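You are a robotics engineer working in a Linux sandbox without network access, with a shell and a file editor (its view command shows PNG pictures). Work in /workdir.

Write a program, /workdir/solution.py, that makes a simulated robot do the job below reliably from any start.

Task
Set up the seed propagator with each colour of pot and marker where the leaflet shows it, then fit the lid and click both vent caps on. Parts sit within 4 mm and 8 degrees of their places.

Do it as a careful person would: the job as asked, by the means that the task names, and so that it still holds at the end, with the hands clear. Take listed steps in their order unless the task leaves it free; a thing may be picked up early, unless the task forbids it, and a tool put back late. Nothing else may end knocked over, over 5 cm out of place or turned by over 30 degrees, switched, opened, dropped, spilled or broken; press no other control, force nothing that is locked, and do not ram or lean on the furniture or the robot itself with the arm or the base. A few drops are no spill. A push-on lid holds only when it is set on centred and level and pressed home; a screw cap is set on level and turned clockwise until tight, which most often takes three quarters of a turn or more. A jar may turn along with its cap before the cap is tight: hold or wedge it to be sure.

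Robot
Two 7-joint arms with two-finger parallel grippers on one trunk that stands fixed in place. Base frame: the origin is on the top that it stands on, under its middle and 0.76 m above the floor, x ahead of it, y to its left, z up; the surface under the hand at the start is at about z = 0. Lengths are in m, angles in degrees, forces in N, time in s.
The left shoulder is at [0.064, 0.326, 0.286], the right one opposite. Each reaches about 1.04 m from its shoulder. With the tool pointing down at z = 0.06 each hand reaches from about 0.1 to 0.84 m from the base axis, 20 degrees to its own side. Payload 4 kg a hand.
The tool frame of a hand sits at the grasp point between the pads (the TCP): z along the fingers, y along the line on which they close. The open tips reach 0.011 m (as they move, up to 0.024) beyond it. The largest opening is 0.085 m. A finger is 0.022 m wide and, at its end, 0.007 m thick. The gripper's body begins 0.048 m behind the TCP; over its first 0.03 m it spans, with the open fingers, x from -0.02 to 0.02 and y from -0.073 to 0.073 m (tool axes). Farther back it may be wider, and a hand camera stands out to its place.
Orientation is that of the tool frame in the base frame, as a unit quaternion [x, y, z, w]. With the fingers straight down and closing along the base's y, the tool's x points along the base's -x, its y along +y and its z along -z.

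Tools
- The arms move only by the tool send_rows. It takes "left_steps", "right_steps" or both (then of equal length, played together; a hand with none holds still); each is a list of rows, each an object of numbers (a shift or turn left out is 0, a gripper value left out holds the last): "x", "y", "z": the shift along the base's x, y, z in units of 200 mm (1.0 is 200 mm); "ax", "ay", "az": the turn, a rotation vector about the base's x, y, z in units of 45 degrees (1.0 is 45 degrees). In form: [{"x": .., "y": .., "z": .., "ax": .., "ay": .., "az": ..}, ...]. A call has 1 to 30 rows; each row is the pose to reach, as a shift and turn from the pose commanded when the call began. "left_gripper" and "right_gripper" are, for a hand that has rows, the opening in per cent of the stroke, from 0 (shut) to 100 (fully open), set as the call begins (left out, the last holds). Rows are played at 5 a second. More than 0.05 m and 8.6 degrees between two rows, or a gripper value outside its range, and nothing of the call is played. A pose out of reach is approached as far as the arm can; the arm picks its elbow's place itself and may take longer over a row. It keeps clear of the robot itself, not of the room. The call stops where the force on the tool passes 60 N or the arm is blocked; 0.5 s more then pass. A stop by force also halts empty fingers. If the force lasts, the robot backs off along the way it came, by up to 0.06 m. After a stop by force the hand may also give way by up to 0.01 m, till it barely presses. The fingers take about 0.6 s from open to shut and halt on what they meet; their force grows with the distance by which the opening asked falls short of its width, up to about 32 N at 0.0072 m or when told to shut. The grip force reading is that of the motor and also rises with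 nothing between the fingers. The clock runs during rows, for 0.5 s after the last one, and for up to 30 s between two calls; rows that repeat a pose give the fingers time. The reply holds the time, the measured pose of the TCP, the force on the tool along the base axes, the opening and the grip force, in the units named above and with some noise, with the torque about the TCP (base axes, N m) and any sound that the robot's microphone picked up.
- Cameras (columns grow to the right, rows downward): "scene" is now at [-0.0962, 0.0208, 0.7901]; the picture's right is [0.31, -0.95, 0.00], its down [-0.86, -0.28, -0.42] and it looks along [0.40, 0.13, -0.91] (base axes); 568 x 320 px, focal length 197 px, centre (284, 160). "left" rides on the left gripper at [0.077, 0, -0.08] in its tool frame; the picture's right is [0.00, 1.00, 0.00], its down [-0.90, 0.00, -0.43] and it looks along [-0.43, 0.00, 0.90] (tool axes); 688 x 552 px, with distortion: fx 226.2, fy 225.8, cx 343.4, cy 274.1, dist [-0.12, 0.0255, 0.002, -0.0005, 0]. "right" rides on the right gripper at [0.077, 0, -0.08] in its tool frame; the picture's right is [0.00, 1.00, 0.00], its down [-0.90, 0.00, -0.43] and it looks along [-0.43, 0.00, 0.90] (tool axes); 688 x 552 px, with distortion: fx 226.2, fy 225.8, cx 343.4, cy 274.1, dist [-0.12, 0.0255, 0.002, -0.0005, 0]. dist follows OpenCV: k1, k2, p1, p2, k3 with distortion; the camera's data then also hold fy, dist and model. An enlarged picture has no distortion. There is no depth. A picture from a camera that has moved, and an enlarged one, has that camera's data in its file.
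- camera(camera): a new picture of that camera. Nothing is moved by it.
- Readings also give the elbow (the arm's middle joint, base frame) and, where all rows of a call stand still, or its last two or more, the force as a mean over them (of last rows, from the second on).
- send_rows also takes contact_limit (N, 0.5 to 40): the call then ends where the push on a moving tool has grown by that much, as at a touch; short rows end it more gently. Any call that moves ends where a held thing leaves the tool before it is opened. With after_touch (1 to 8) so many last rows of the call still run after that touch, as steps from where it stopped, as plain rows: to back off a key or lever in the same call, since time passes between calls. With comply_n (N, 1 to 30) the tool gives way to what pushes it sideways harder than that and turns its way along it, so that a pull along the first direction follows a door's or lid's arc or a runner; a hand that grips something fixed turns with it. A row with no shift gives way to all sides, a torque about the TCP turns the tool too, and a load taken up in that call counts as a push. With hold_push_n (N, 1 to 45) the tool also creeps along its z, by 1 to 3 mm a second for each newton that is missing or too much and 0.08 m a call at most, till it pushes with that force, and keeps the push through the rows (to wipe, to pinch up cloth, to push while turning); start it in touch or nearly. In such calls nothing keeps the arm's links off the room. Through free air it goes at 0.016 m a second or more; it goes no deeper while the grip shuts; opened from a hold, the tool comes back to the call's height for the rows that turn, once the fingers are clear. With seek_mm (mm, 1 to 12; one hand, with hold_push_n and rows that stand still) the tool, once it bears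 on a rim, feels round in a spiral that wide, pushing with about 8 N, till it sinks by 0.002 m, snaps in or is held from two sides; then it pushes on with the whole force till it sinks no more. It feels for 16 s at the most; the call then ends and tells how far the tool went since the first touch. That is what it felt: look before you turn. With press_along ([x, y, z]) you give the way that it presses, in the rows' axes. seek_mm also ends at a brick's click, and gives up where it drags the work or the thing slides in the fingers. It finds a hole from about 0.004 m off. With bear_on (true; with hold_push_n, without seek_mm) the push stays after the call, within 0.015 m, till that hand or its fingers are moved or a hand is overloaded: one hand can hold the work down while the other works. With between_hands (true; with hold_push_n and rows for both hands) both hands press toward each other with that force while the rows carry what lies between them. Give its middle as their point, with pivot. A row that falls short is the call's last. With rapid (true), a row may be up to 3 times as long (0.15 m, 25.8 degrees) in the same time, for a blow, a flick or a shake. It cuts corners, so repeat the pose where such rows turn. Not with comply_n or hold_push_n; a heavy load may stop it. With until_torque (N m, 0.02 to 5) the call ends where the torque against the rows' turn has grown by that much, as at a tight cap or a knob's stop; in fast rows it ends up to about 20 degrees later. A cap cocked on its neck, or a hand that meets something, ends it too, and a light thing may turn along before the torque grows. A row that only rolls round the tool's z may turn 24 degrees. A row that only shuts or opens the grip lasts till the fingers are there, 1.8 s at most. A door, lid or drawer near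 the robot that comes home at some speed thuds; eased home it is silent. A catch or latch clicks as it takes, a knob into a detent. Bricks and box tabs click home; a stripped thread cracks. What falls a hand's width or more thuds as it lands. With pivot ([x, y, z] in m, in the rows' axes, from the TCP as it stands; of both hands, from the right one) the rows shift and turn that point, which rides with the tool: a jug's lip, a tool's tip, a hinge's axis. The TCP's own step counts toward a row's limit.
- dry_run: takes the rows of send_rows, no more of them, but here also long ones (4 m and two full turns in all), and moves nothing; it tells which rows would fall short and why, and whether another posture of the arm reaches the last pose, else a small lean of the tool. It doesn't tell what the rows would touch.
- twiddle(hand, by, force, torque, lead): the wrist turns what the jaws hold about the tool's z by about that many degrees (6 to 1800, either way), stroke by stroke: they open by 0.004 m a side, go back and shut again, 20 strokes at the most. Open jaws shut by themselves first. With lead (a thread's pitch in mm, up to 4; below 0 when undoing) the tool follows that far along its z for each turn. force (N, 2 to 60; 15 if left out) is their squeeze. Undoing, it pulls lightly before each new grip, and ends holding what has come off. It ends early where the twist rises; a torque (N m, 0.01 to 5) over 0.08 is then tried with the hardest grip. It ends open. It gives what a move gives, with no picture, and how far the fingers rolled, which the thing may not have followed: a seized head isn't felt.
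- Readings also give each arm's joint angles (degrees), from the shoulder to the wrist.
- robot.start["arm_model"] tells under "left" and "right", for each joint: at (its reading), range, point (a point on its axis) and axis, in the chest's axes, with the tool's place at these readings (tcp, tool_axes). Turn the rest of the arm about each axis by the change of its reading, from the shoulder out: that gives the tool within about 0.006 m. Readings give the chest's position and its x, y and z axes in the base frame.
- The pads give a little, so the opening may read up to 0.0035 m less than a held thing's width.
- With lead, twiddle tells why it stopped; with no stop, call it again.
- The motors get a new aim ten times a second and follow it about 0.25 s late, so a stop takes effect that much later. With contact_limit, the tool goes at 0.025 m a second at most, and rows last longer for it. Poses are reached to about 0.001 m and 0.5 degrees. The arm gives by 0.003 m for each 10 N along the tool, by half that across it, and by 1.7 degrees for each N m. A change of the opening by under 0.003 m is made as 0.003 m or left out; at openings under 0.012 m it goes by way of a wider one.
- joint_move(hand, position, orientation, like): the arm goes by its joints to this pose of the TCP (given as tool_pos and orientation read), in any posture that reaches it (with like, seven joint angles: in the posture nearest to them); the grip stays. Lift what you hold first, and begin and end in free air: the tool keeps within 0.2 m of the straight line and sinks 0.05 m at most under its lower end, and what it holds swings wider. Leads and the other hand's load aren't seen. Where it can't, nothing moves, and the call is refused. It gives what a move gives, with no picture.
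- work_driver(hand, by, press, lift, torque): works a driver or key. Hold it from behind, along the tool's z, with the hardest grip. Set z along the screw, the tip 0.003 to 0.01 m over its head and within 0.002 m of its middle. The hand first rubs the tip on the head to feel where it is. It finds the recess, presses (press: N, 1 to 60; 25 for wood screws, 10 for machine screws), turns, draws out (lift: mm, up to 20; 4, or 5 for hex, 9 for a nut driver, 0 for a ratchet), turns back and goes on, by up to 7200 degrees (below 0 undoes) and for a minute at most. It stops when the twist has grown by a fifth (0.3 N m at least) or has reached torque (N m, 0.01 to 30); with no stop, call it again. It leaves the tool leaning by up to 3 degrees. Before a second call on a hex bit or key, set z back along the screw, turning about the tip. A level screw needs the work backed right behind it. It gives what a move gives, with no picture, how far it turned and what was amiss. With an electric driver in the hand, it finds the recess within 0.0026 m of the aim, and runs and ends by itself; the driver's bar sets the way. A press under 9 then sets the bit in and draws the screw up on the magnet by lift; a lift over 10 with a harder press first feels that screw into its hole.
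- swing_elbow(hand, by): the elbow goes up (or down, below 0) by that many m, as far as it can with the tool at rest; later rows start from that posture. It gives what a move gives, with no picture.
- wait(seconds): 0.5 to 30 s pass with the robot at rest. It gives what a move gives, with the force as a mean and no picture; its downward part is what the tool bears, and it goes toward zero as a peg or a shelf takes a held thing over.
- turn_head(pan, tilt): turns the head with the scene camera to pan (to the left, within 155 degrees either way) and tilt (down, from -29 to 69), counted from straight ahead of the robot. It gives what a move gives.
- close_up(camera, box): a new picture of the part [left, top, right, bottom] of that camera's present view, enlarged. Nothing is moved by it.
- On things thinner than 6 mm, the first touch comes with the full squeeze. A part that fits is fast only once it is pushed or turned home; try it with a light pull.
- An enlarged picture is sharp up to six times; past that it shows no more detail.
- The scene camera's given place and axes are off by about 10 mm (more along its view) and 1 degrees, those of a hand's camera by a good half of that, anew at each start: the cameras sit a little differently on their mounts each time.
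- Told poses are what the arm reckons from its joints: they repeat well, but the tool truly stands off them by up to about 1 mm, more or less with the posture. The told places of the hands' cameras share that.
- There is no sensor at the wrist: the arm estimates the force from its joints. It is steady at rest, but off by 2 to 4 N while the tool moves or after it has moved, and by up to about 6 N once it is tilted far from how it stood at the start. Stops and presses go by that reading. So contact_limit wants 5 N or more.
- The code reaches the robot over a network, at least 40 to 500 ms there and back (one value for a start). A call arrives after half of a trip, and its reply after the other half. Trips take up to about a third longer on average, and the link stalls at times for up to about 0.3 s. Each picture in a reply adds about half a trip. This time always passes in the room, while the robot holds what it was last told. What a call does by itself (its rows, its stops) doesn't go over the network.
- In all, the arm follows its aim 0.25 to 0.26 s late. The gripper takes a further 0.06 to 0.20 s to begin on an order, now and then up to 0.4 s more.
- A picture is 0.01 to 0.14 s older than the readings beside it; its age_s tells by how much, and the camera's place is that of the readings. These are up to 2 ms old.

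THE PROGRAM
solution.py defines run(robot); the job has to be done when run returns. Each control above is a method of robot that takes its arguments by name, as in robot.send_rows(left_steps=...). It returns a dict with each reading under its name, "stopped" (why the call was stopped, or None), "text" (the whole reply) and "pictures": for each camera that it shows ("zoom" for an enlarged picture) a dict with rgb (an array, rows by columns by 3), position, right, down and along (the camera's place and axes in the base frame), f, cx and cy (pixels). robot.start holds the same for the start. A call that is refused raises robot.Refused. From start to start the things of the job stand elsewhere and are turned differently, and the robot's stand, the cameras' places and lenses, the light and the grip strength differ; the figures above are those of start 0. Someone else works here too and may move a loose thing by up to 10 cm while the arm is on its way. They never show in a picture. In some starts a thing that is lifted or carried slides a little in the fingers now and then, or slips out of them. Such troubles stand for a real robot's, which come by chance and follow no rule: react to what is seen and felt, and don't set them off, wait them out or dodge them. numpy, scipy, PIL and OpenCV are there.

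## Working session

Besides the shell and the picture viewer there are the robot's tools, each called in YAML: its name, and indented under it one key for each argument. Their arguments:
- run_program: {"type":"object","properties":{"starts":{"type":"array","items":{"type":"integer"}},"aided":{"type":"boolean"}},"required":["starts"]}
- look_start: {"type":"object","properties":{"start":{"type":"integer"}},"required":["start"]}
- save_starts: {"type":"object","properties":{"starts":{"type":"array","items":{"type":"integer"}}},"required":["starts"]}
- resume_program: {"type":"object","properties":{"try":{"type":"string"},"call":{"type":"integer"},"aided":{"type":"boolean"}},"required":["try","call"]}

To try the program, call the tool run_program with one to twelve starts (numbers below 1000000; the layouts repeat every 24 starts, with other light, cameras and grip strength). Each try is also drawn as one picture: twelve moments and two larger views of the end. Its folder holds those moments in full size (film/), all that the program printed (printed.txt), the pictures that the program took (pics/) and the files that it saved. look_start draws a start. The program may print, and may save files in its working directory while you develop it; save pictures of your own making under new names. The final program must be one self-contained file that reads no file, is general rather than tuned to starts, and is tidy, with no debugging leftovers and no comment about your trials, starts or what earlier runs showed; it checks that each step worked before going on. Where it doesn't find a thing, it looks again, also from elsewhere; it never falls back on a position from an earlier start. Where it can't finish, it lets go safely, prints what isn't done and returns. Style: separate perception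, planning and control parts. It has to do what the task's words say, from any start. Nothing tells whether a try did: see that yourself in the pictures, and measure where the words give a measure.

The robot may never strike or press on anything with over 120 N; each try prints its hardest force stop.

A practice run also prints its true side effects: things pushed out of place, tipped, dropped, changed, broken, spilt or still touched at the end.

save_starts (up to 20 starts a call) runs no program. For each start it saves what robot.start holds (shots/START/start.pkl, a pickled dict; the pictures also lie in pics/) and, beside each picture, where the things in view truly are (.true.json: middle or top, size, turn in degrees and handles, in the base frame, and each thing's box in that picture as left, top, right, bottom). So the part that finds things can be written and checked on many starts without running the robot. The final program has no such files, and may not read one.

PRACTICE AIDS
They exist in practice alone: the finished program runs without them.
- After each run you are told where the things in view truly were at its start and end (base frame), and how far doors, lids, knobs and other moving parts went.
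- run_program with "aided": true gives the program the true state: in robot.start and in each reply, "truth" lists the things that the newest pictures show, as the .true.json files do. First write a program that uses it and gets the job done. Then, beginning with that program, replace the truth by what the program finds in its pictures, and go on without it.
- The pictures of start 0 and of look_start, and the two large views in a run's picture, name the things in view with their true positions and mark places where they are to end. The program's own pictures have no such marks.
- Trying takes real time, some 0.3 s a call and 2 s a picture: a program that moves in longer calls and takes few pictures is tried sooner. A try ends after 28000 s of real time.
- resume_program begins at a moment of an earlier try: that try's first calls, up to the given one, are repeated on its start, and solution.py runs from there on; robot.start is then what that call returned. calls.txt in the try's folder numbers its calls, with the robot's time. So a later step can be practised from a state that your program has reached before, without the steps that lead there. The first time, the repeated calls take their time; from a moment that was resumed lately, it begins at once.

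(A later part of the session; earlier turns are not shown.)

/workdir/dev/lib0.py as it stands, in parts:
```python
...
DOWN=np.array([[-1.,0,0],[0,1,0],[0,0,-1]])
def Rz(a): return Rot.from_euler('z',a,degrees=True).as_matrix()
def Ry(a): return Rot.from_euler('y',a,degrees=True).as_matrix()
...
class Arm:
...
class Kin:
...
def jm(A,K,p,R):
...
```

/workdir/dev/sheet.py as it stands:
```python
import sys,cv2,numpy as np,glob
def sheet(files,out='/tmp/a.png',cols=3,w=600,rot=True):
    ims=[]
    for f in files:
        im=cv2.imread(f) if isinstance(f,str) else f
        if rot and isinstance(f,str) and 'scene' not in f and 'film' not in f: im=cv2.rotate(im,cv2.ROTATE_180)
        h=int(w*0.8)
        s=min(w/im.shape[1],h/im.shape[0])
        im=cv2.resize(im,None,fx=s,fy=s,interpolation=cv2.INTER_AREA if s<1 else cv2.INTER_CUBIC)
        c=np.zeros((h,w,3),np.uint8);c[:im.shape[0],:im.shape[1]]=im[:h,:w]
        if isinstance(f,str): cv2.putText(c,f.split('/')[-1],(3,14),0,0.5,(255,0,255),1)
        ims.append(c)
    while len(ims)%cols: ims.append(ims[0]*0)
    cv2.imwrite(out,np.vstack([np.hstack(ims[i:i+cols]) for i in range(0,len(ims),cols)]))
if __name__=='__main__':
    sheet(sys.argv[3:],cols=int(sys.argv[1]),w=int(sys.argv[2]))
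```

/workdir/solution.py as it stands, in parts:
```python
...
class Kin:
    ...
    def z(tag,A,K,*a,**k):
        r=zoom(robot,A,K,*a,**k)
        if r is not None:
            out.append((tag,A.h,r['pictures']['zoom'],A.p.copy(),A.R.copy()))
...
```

View /tmp/a.png

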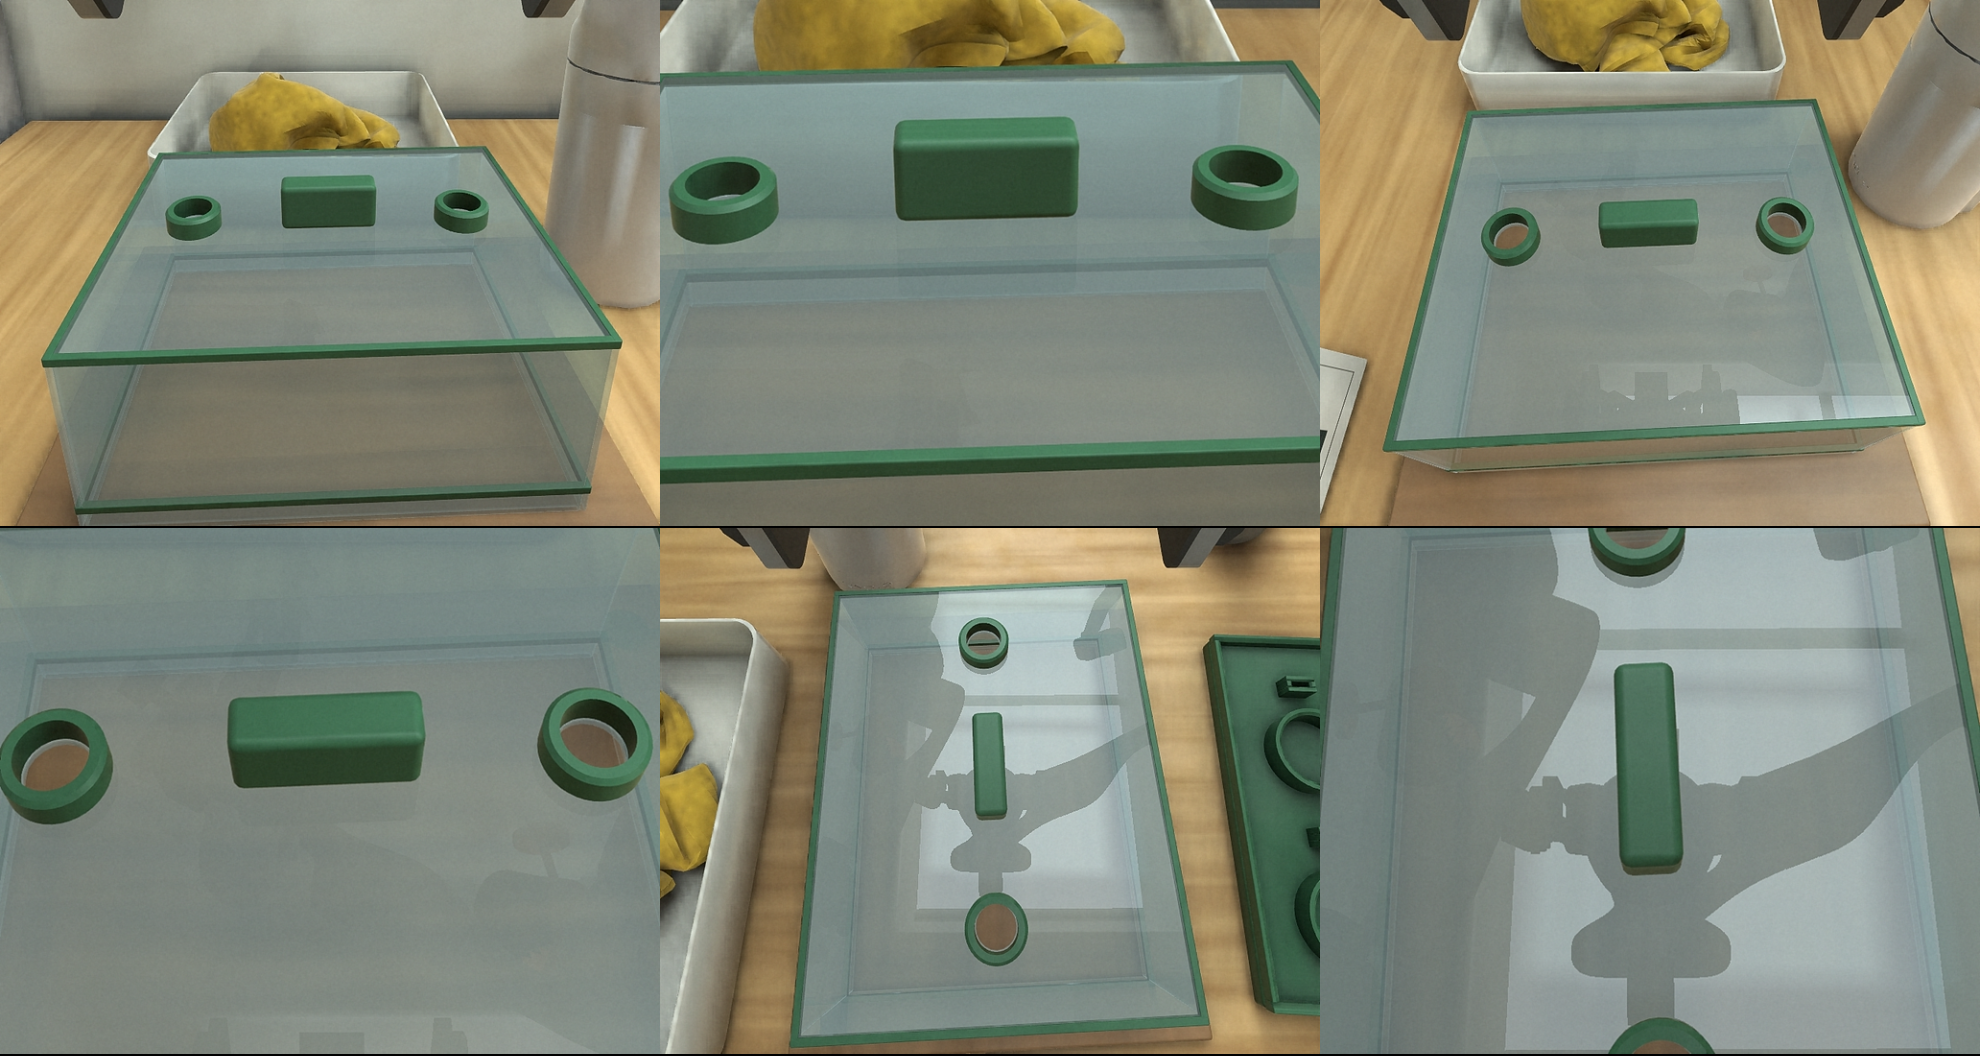

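```bash
cd /workdir; cat dev/lib0.py > solution.py; cat >> solution.py <<'E'
def run(robot):
    L=Arm(robot,'left');R=Arm(robot,'right');KL=Kin(robot,'left');KR=Kin(robot,'right')
    out=[]
    def snap(A,K,p,Rm):
        if jm(A,K,p,Rm) is not None:
            out.append((A.h,robot.camera(camera=A.h)['pictures'][A.h],A.p.copy(),A.R.copy()))
    jm(R,KR,[0.33,-0.30,0.30],Rz(150)@DOWN)
    jm(L,KL,[0.32,0.3,0.36],Rz(-90)@DOWN)
    snap(L,KL,[0.33,-0.05,0.50],Rz(-90)@Ry(-85)@DOWN)
    snap(L,KL,[0.25,-0.08,0.62],Rz(-80)@Ry(-85)@DOWN)
    snap(L,KL,[0.42,-0.05,0.62],Rz(-90)@Ry(-85)@DOWN)
    jm(L,KL,[0.32,0.3,0.36],Rz(-90)@DOWN)
    jm(R,KR,[0.33,-0.25,0.36],Rz(90)@DOWN)
    snap(R,KR,[0.33,0.05,0.50],Rz(90)@Ry(-85)@DOWN)
    snap(R,KR,[0.25,0.08,0.62],Rz(80)@Ry(-85)@DOWN)
    snap(R,KR,[0.35,0.05,0.55],Rz(30)@Ry(-90)@DOWN)
    snap(R,KR,[0.35,0.0,0.35],Rz(30)@Ry(-90)@DOWN)
    pickle.dump(out,open('out.pkl','wb'))
E
```

```text
(no output)
```

run_program:
  starts: [0]
  aided: true

```text
start 0: the program ran to its end; ended at 61 s after 16 calls; force stops 0; side effects: none; picture: runs/008_start0/film.png
truly, at the start (base frame, m): propagator base middle [0.284, 0.05, 0.017], turned -93.0 degrees; yellow seed pot middle [0.326, 0.499, 0.027], turned 79.0 degrees; lettuce plant marker middle [0.4, 0.284, 0.05], turned -90.0 degrees; blue seed pot middle [0.492, 0.32, 0.027], turned -71.0 degrees; kale plant marker middle [0.4, 0.408, 0.05], turned -90.0 degrees; white seed pot middle [0.167, 0.412, 0.037], turned -88.0 degrees; leek plant marker middle [0.4, 0.222, 0.05], turned -90.0 degrees; red seed pot middle [0.34, 0.297, 0.037], turned 35.0 degrees; pea plant marker middle [0.4, 0.346, 0.05], turned -90.0 degrees; propagator lid middle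 [0.276, -0.226, 0.074], turned -88.0 degrees; vent cap middle [0.147, 0.233, 0.018], turned -15.0 degrees; vent cap middle [0.269, 0.199, 0.018], turned 114.0 degrees; marigold drawer middle [0.603, 0.291, 0.376], slid to 0.0 (shut 0.0, open 0.1); sorrel drawer middle [0.603, 0.005, 0.376], slid to 0.0 (shut 0.0, open 0.1); cosmos drawer middle [0.603, 0.434, 0.376], slid to 0.0 (shut 0.0, open 0.1); fennel drawer middle [0.603, 0.148, 0.376], slid to 0.0 (shut 0.0, open 0.1)
truly, at the end (base frame, m): propagator base middle [0.284, 0.05, 0.017], turned -93.0 degrees; yellow seed pot middle [0.326, 0.499, 0.027], turned 79.0 degrees; lettuce plant marker middle [0.4, 0.284, 0.05], turned -90.0 degrees; blue seed pot middle [0.492, 0.32, 0.027], turned -71.0 degrees; kale plant marker middle [0.4, 0.408, 0.05], turned -90.0 degrees; leek plant marker middle [0.4, 0.222, 0.05], turned -90.0 degrees; red seed pot middle [0.34, 0.297, 0.037], turned 35.0 degrees; pea plant marker middle [0.4, 0.346, 0.05], turned -90.0 degrees; propagator lid middle [0.276, -0.226, 0.074], turned -88.0 degrees; vent cap middle [0.147, 0.233, 0.018], turned -15.0 degrees; vent cap middle [0.269, 0.199, 0.018], turned 114.0 degrees; marigold drawer middle [0.603, 0.291, 0.376], slid to 0.0 (shut 0.0, open 0.1); sorrel drawer middle [0.603, 0.005, 0.376], slid to 0.0 (shut 0.0, open 0.1); cosmos drawer middle [0.603, 0.434, 0.376], slid to 0.0 (shut 0.0, open 0.1); fennel drawer middle [0.603, 0.148, 0.376], slid to 0.0 (shut 0.0, open 0.1); seed pot board middle [0.285, 0.315, 0.012], turned -90.0 degrees
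truly, parts that move: marigold drawer slides from 0 (shut) to 100 (open) mm: 0 at the start, 0 to 0 on the way, 0 at the end; sorrel drawer slides from 0 (shut) to 100 (open) mm: 0 at the start, 0 to 0 on the way, 0 at the end; cosmos drawer slides from 0 (shut) to 100 (open) mm: 0 at the start, 0 to 0 on the way, 0 at the end; fennel drawer slides from 0 (shut) to 100 (open) mm: 0 at the start, 0 to 0 on the way, 0 at the end
no ik [0.35 0.   0.35] [ 83.  26.   0. 155. 127.  91.  -1.]
```

```bash
cd /workdir; d=$(ls -d runs/*_start0 | tail -1); python3 - $d <<'E'
import pickle,sys,cv2
sys.path.insert(0,'dev')
from sheet import sheet
o=pickle.load(open(sys.argv[1]+'/out.pkl','rb'))
g=lambda i:cv2.rotate(o[i][1]['rgb'][:,:,::-1].copy(),cv2.ROTATE_180)
for x in o: print(x[0],x[2])
sheet([g(i) for i in range(min(6,len(o)))],'/tmp/a.png',3,688)
E
```

```text
left [ 0.33 -0.05  0.5 ]
left [ 0.25 -0.08  0.62]
left [ 0.42 -0.05  0.62]
right [0.33 0.05 0.5 ]
right [0.25 0.08 0.62]
right [0.35 0.05 0.55]
```

View /tmp/a.png

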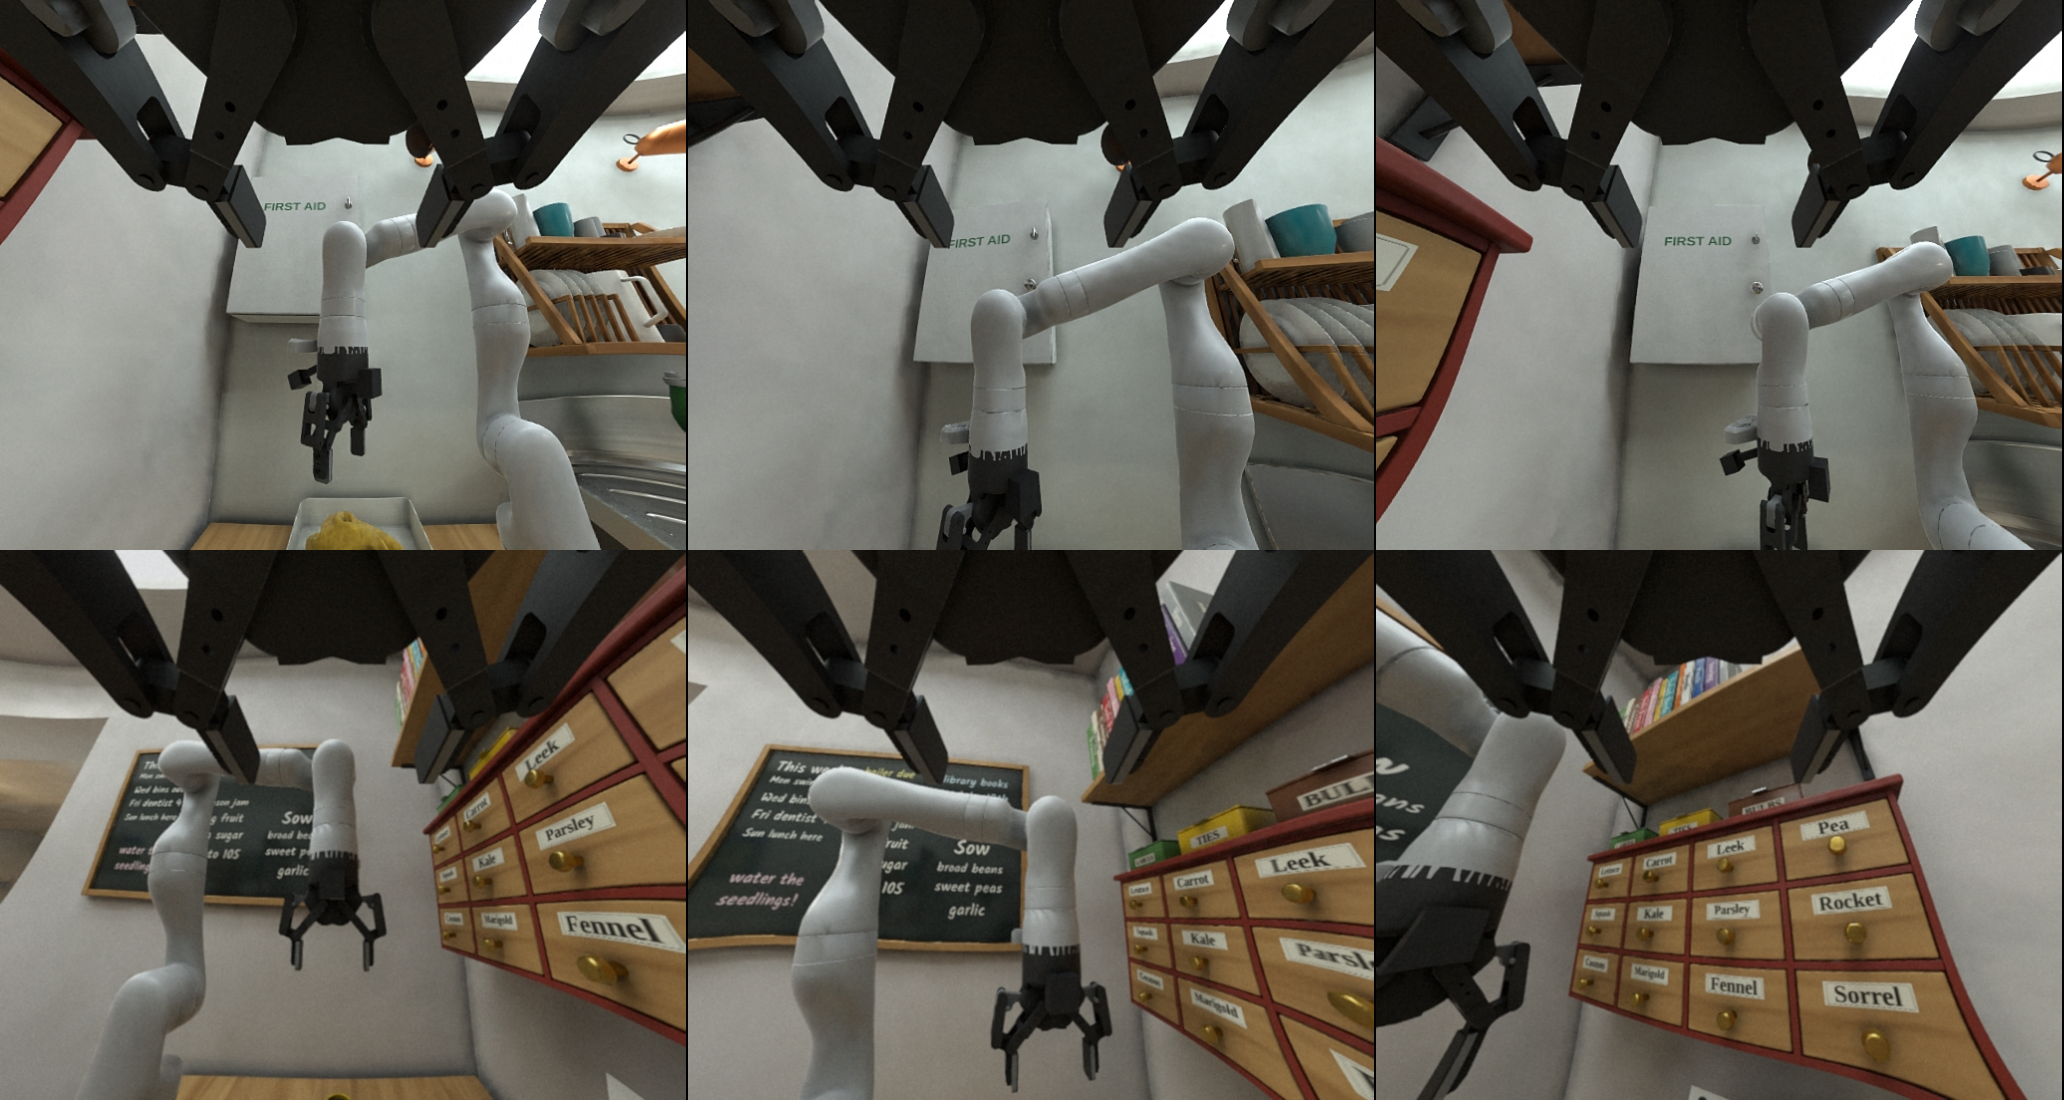

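```bash
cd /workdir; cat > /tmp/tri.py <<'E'
import pickle,numpy as np,cv2
np.set_printoptions(precision=3,suppress=True)
o=pickle.load(open('runs/008_start0/out.pkl','rb'))
def ray(i,u,v):
    p=o[i][1];K=np.array([[p['f'],0,p['cx']],[0,p['fy'],p['cy']],[0,0,1]])
    n=cv2.undistortPointsIter(np.array([[[687.-u,551.-v]]]),K,p['dist'],None,None,(3,100,1e-9))[0,0]
    d=n[0]*p['right']+n[1]*p['down']+p['along'];return p['position'],d/np.linalg.norm(d)
def tri(name,*obs):
    A=np.zeros((3,3));b=np.zeros(3)
    for x in obs:
        c,d=ray(*x);M=np.eye(3)-np.outer(d,d);A+=M;b+=M@c
    print(name,np.linalg.solve(A,b))
def pl(name,x,ax,val):
    c,d=ray(*x);print(name,c+d*(val-c[ax])/d[ax])
tri('aid bl',(0,228,313),(1,226,361),(2,254,362))
tri('aid key',(0,348,203),(1,346,232),(2,380,239))
pl('aid br',(1,367,363),1,-0.49)
pl('aid tl',(2,271,206),1,-0.49)
pl('table right front',(0,208,523),2,0)
pl('table left front',(3,477,527),2,0)
pl('table left back',(3,181,527),2,0)
tri('drawers bottom left',(3,441,400),(4,443,453),(5,194,446))
tri('drawers top left',(3,425,279),(4,428,329),(5,211,308))
tri('drawers top right',(2,155,243),(5,523,225))
tri('shelf left',(3,395,215),(4,395,251),(5,208,217))
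tri('knob fennel',(3,590,420),(5,350,470))
tri('knob kale',(3,479,331),(4,504,415),(5,269,383))
tri('board tl',(3,131,195),(4,79,196))
pl('board br',(4,332,400),1,0.66)
pl('board bl',(3,82,345),1,0.66)
tri('rack',(0,495,237),(2,501,250))
tri('rack cup',(0,553,204),(1,610,205),(2,590,238))
for n,x in [('vision tip',(0,289,345)),('cam',(0,290,375)),('cam2',(0,298,391)),('box',(0,381,372)),('box2',(0,381,397)),('wrist top',(0,345,222)),('wl',(0,322,310)),('wr',(0,366,310)),('elb',(0,515,210))]:
    c,d=ray(*x);nrm=np.array([np.cos(np.radians(60)),np.sin(np.radians(60)),0]);P=c+d*((np.array([.33,-.3,.3])-c)@nrm)/(d@nrm)
    q=P-[.33,-.3,.3];print(n,'tool x',round(q@[np.cos(np.radians(-30)),np.sin(np.radians(-30)),0],3),'z',round(-q[2],3))
E
python3 /tmp/tri.py; python3 -c "
import pickle,cv2,numpy as np
o=pickle.load(open('/workdir/runs/008_start0/out.pkl','rb'))
g=lambda i:cv2.rotate(o[i][1]['rgb'][:,:,::-1].copy(),cv2.ROTATE_180)
a=np.hstack([g(0)[290:500,260:420],g(3)[230:440,255:415]])
a=(255*(a/255.)**0.6).astype(np.uint8)
cv2.imwrite('/tmp/a.png',cv2.resize(a,None,fx=3.5,fy=3.5,interpolation=cv2.INTER_CUBIC))"; python3 - <<'E'
import json,glob
seen={}
for f in sorted(glob.glob('/workdir/shots/*/pics/*.true.json')):
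    for t in json.load(open(f))['things']:
        if 'size' in t: seen.setdefault(t['name'],set()).add((tuple(t['size']),))
print(seen)
E
```

```text
aid bl [ 0.637 -0.535  0.539]
aid key [ 0.316 -0.515  0.869]
aid br [ 0.271 -0.49   0.541]
aid tl [ 0.627 -0.49   0.963]
table right front [ 0.68  -0.655  0.   ]
table left front [0.672 0.653 0.   ]
table left back [-0.086  0.651  0.   ]
drawers bottom left [0.551 0.506 0.34 ]
drawers top left [0.534 0.497 0.619]
drawers top right [ 0.52  -0.062  0.608]
shelf left [0.483 0.537 0.848]
knob fennel [0.525 0.147 0.379]
knob kale [0.529 0.29  0.466]
board tl [-0.302  0.445  0.871]
board br [0.321 0.66  0.441]
board bl [-0.55   0.66   0.441]
rack [-1.169 -1.843  1.535]
rack cup [-0.341 -0.491  0.874]
vision tip tool x 0.105 z -0.151
cam tool x 0.099 z -0.103
cam2 tool x 0.081 z -0.08
box tool x -0.056 z -0.113
box2 tool x -0.055 z -0.082
wrist top tool x -0.003 z -0.355
wl tool x 0.039 z -0.205
wr tool x -0.037 z -0.197
elb tool x -0.245 z -0.297
{'propagator base': {((0.204, 0.25, 0.034),)}, 'yellow seed pot': {((0.056, 0.056, 0.054),)}, 'lettuce plant marker': {((0.038, 0.003, 0.08),)}, 'blue seed pot': {((0.056, 0.056, 0.054),)}, 'kale plant marker': {((0.038, 0.003, 0.08),)}, 'white seed pot': {((0.056, 0.056, 0.054),)}, 'leek plant marker': {((0.038, 0.003, 0.08),)}, 'red seed pot': {((0.056, 0.056, 0.054),)}, 'pea plant marker': {((0.038, 0.003, 0.08),)}, 'propagator lid': {((0.19, 0.236, 0.127),)}, 'vent cap': {((0.038, 0.038, 0.016),)}, 'leaflet': {((0.42, 0.193, 0.265),)}, 'seed pot board': {((0.26, 0.3, 0.024),)}, 'lid board': {((0.26, 0.3, 0.01),)}}
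```

View /tmp/a.png

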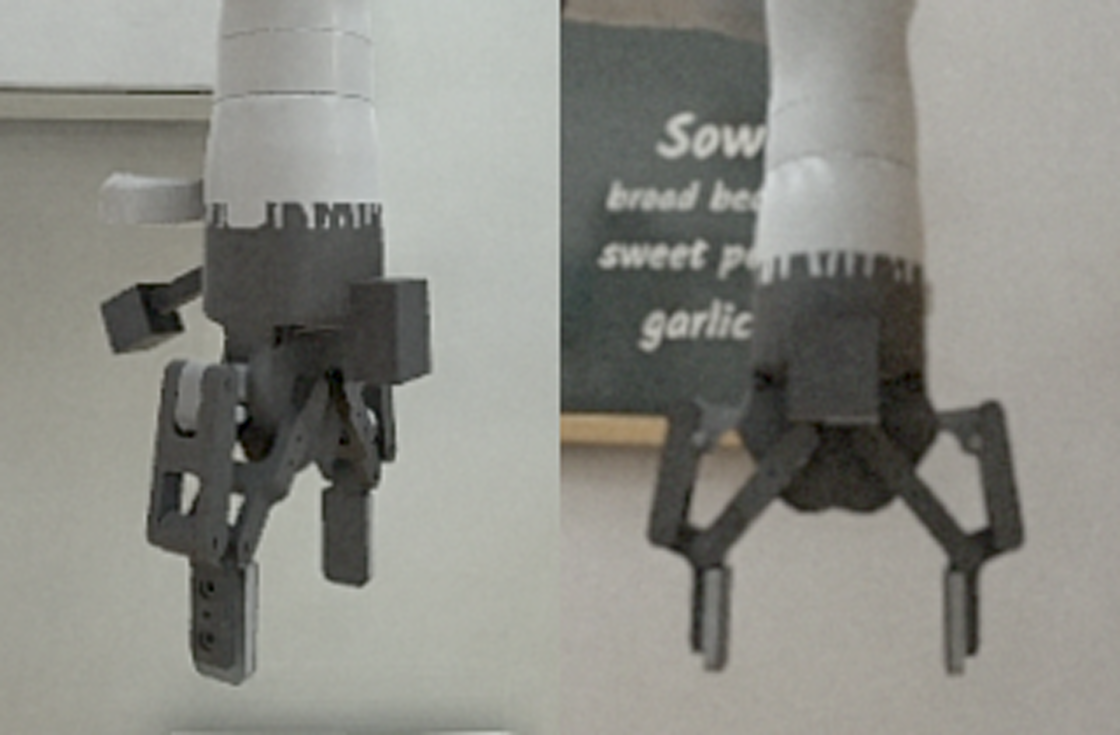

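```bash
cd /workdir
cat > /tmp/r.py <<'E'
import pickle,numpy as np,cv2
o=pickle.load(open('runs/007_start0/out.pkl','rb'))
def rect(p,c,yaw,z,hx,hy,s):
    x,y=np.meshgrid(np.arange(-hx,hx,s),np.arange(hy,-hy,-s));a=np.radians(yaw)
    P=np.stack([c[0]+x*np.cos(a)-y*np.sin(a),c[1]+x*np.sin(a)+y*np.cos(a),x*0+z],-1)-p['position']
    d=P@p['along'];u=p['f']*(P@p['right'])/d+p['cx'];v=p['f']*(P@p['down'])/d+p['cy']
    im=cv2.remap(p['rgb'][:,:,::-1].copy(),u.astype('f'),v.astype('f'),cv2.INTER_CUBIC)
    for k in np.arange(-0.12,0.121,0.02):
        X=int((k+hx)/s);Y=int((hy-k)/s)
        cv2.line(im,(X,0),(X,12),(255,0,255));cv2.line(im,(0,Y),(12,Y),(255,0,255))
    return im
cv2.imwrite('/tmp/a.png',np.hstack([rect(o[2][2],(0.284,0.05),-93,0.034,0.125,0.14,0.0005),rect(o[28][2],(0.276,-0.226),-88,0.121,0.125,0.14,0.0005)]))
E
python3 /tmp/r.py
```

```text
(no output)
```

View /tmp/a.png

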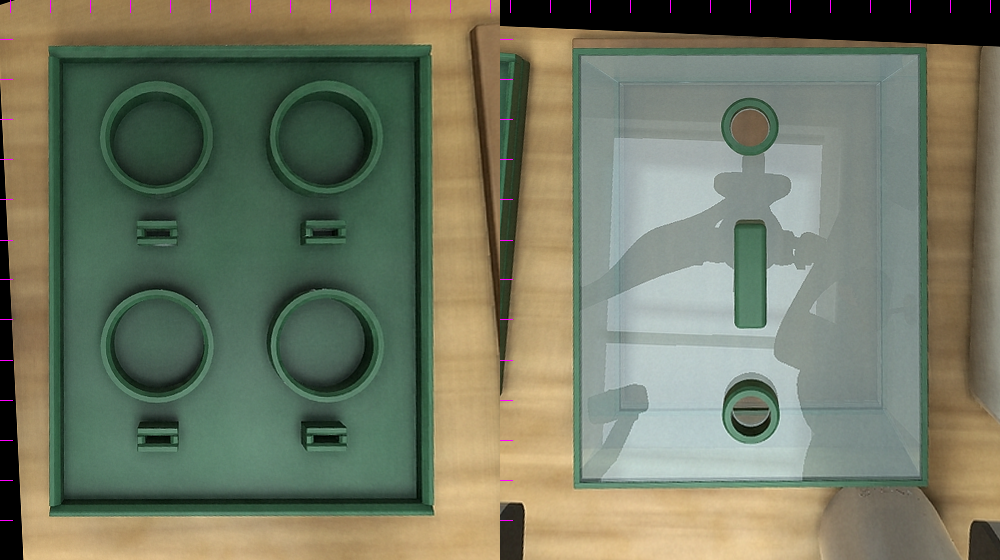

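```bash
mkdir -p /workdir/src; cd /workdir; cat > src/a_geometry.py <<'E'
"""Sets up a seed propagator as its leaflet shows: pots, markers, lid, vent caps.

Parts of this file: geometry, models of the things, perception, planning, control, the job.
Lengths are in metres. Poses are 4 x 4 matrices in the robot's base frame.
"""
import itertools

import cv2
import numpy as np
from scipy.optimize import least_squares
from scipy.spatial.transform import Rotation

# ======================================================================================
# Geometry
# ======================================================================================

MM = 0.001
DEG = np.pi / 180
X, Y, Z = np.eye(3)


class Trouble(Exception):
    """A step could not be done, or did not have its effect."""


def unit(v):
    v = np.asarray(v, float)
    return v / np.maximum(np.linalg.norm(v, axis=-1, keepdims=True), 1e-12)


def dots(a, b):
    return np.sum(a * b, axis=-1)


def angle_between(a, b):
    return np.arccos(np.clip(dots(unit(a), unit(b)), -1, 1))


def pose(rot=None, pos=(0, 0, 0)):
    out = np.eye(4)
    if rot is not None:
        out[:3, :3] = rot
    out[:3, 3] = pos
    return out


def shift(x=0.0, y=0.0, z=0.0):
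    return pose(None, (x, y, z))


def turn(axis, angle):
    return pose(Rotation.from_rotvec(np.multiply(axis, angle)).as_matrix())


def inverse(frame):
    return pose(frame[:3, :3].T, -frame[:3, :3].T @ frame[:3, 3])


def move(frame, points):
    return np.asarray(points) @ frame[:3, :3].T + frame[:3, 3]


def from_twist(twist):
    """The pose made of a shift (first three numbers) and a rotation vector (last three)."""
    return pose(Rotation.from_rotvec(twist[3:]).as_matrix(), twist[:3])


def to_twist(frame):
    return np.r_[frame[:3, 3], Rotation.from_matrix(frame[:3, :3]).as_rotvec()]


def aligning(a, b):
    """The smallest turn that takes direction a to direction b."""
    axis = np.cross(unit(a), unit(b))
    if np.linalg.norm(axis) < 1e-9:
        axis = np.cross(a, X if abs(unit(a)[0]) < 0.9 else Y)
    return turn(unit(axis), angle_between(a, b))


def turned_about(frame, rotation, point):
    return shift(*point) @ rotation @ shift(*-np.asarray(point)) @ frame


def tilt_of(frame):
    return angle_between(frame[:3, 2], Z)


def yaw_of(frame):
    return np.arctan2(frame[1, 0], frame[0, 0])


def levelled(frame, height):
    return shift(frame[0, 3], frame[1, 3], height) @ turn(Z, yaw_of(frame))


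def stiffness(shifts, turns):
    """The information matrix of a pose that is known to so many metres and radians."""
    return np.diag(1 / np.r_[np.broadcast_to(shifts, 3), np.broadcast_to(turns, 3)] ** 2)


class Block:
    """A box with faces along the axes of the thing that it belongs to."""

    def __init__(self, low, high):
        self.middle = np.add(low, high) / 2
        self.half = np.abs(np.subtract(high, low)) / 2

    def distance(self, points):
        out = np.abs(points - self.middle) - self.half
        return np.linalg.norm(np.maximum(out, 0), axis=-1) + np.minimum(out.max(axis=-1), 0)

    def cuts(self, starts, spans, shrink):
        """Which of the segments pass through the box, made smaller by shrink."""
        half = np.maximum(self.half - shrink, 1e-4)
        spans = np.where(np.abs(spans) < 1e-12, 1e-12, spans)
        a, b = (self.middle - half - starts) / spans, (self.middle + half - starts) / spans
        return np.maximum(np.minimum(a, b).max(axis=-1), 0) < np.minimum(np.maximum(a, b).min(axis=-1), 1)

    def corners(self):
        return self.middle + self.half * np.array(list(itertools.product((-1, 1), repeat=3)))


class Tube:
    """A cylinder along z, hollow if it has a bore."""

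    def __init__(self, radius, low, high, bore=0.0, at=(0.0, 0.0)):
        self.middle = np.array([at[0], at[1], (low + high) / 2])
        self.radius, self.bore, self.half = radius, bore, (high - low) / 2

    def distance(self, points):
        rel = points - self.middle
        side, end = np.hypot(rel[..., 0], rel[..., 1]) - self.radius, np.abs(rel[..., 2]) - self.half
        return np.hypot(np.maximum(side, 0), np.maximum(end, 0)) + np.minimum(np.maximum(side, end), 0)

    def cuts(self, starts, spans, shrink):
        """Which of the segments pass through the wall, made smaller by shrink."""
        rel, half = starts - self.middle, max(self.half - shrink, 1e-4)
        rise = np.where(np.abs(spans[:, 2]) < 1e-12, 1e-12, spans[:, 2])
        a, b = (-half - rel[:, 2]) / rise, (half - rel[:, 2]) / rise
        square = np.maximum(dots(spans[:, :2], spans[:, :2]), 1e-12)
        nearest = -dots(rel[:, :2], spans[:, :2]) / square
        miss = dots(rel[:, :2], rel[:, :2]) - nearest ** 2 * square
        chord = np.sqrt(np.maximum((self.radius - shrink) ** 2 - miss, 0) / square)
        enter = np.maximum(np.maximum(np.minimum(a, b), nearest - chord), 0)
        leave = np.minimum(np.minimum(np.maximum(a, b), nearest + chord), 1)
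        widest = miss + square * np.maximum((enter - nearest) ** 2, (leave - nearest) ** 2)
        return (enter < leave) & ((self.bore == 0) | (widest > (self.bore + shrink) ** 2))

    def corners(self):
        angles = np.linspace(0, 2 * np.pi, 20, endpoint=False)
        ring = self.radius * np.c_[np.cos(angles), np.sin(angles), 0 * angles]
        return self.middle + np.r_[ring - self.half * Z, ring + self.half * Z]


class Body:
    """Solids at a pose: something that hides things or is in the way."""

    def __init__(self, name, frame, solids):
        self.name, self.frame, self.solids = name, frame, solids

    def distance(self, points):
        local = move(inverse(self.frame), points)
        return np.min([solid.distance(local) for solid in self.solids], axis=0)

    def cuts(self, starts, ends, shrink=0.0):
        back = inverse(self.frame)
        starts, ends = np.broadcast_arrays(move(back, starts), move(back, ends))
        return np.any([solid.cuts(starts, ends - starts, shrink) for solid in self.solids], axis=0)


def rod(name, start, end, radius):
    """A round body from one point to another, and its radius beyond both."""
    length = np.linalg.norm(np.subtract(end, start))
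    return Body(name, shift(*start) @ aligning(Z, np.subtract(end, start)), [Tube(radius, -radius, length + radius)])
E
cat > /tmp/col.py <<'E'
# colour statistics from truth
import sys,pickle,json,glob,numpy as np,cv2
import collections
S=collections.defaultdict(list)
def proj(pic,P):
    d=np.array(P)-pic['position'];X=np.stack([d@pic['right'],d@pic['down'],d@pic['along']],-1)
    K=np.array([[pic['f'],0,pic['cx']],[0,pic.get('fy',pic['f']),pic['cy']],[0,0,1]])
    return cv2.projectPoints(X.reshape(-1,3),np.zeros(3),np.zeros(3),K,np.array(pic.get('dist',np.zeros(5))))[0][:,0]
pan=np.zeros((800,1600,3),np.uint8)
for s in range(24):
    d=pickle.load(open(f'shots/{s}/start.pkl','rb'))
    for c in('left','right'):
        im=d['pictures'][c]['rgb'][:290]
        im=cv2.GaussianBlur(im,(0,0),0.8).astype(float).reshape(-1,3)
        im=im[np.random.rand(len(im))<0.5]
        l=np.log(im+4);a=l[:,0]-l[:,1];b=l[:,2]-l[:,1]
        u=(400+a*260).astype(int).clip(0,799);v=(300-b*220).astype(int).clip(0,799)
        ok=im.max(1)>45
        pan[v[ok],u[ok]]=im[ok][:,::-1]
        hsv=cv2.cvtColor((im/255).astype('f')[None],cv2.COLOR_RGB2HSV)[0]
        u=(800+((hsv[:,0]+40)%360)*2.8).astype(int).clip(800,1599);v=(799-hsv[:,1]*790).astype(int)
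        pan[v[ok],u[ok]]=im[ok][:,::-1]
for h in range(-40,240,10): cv2.putText(pan,str(h),(int(800+(h+40)*2.8),12),0,0.3,(255,255,255)); cv2.line(pan,(int(800+(h+40)*2.8),0),(int(800+(h+40)*2.8),799),(60,60,60))
for k in range(1,10): cv2.putText(pan,str(k/10),(780,int(799-k*79)),0,0.35,(255,255,255)); cv2.line(pan,(800,int(799-k*79)),(1599,int(799-k*79)),(60,60,60))
cv2.imwrite('/tmp/a.png',pan[:,760:])
E
python3 /tmp/col.py
```

```text
(no output)
```

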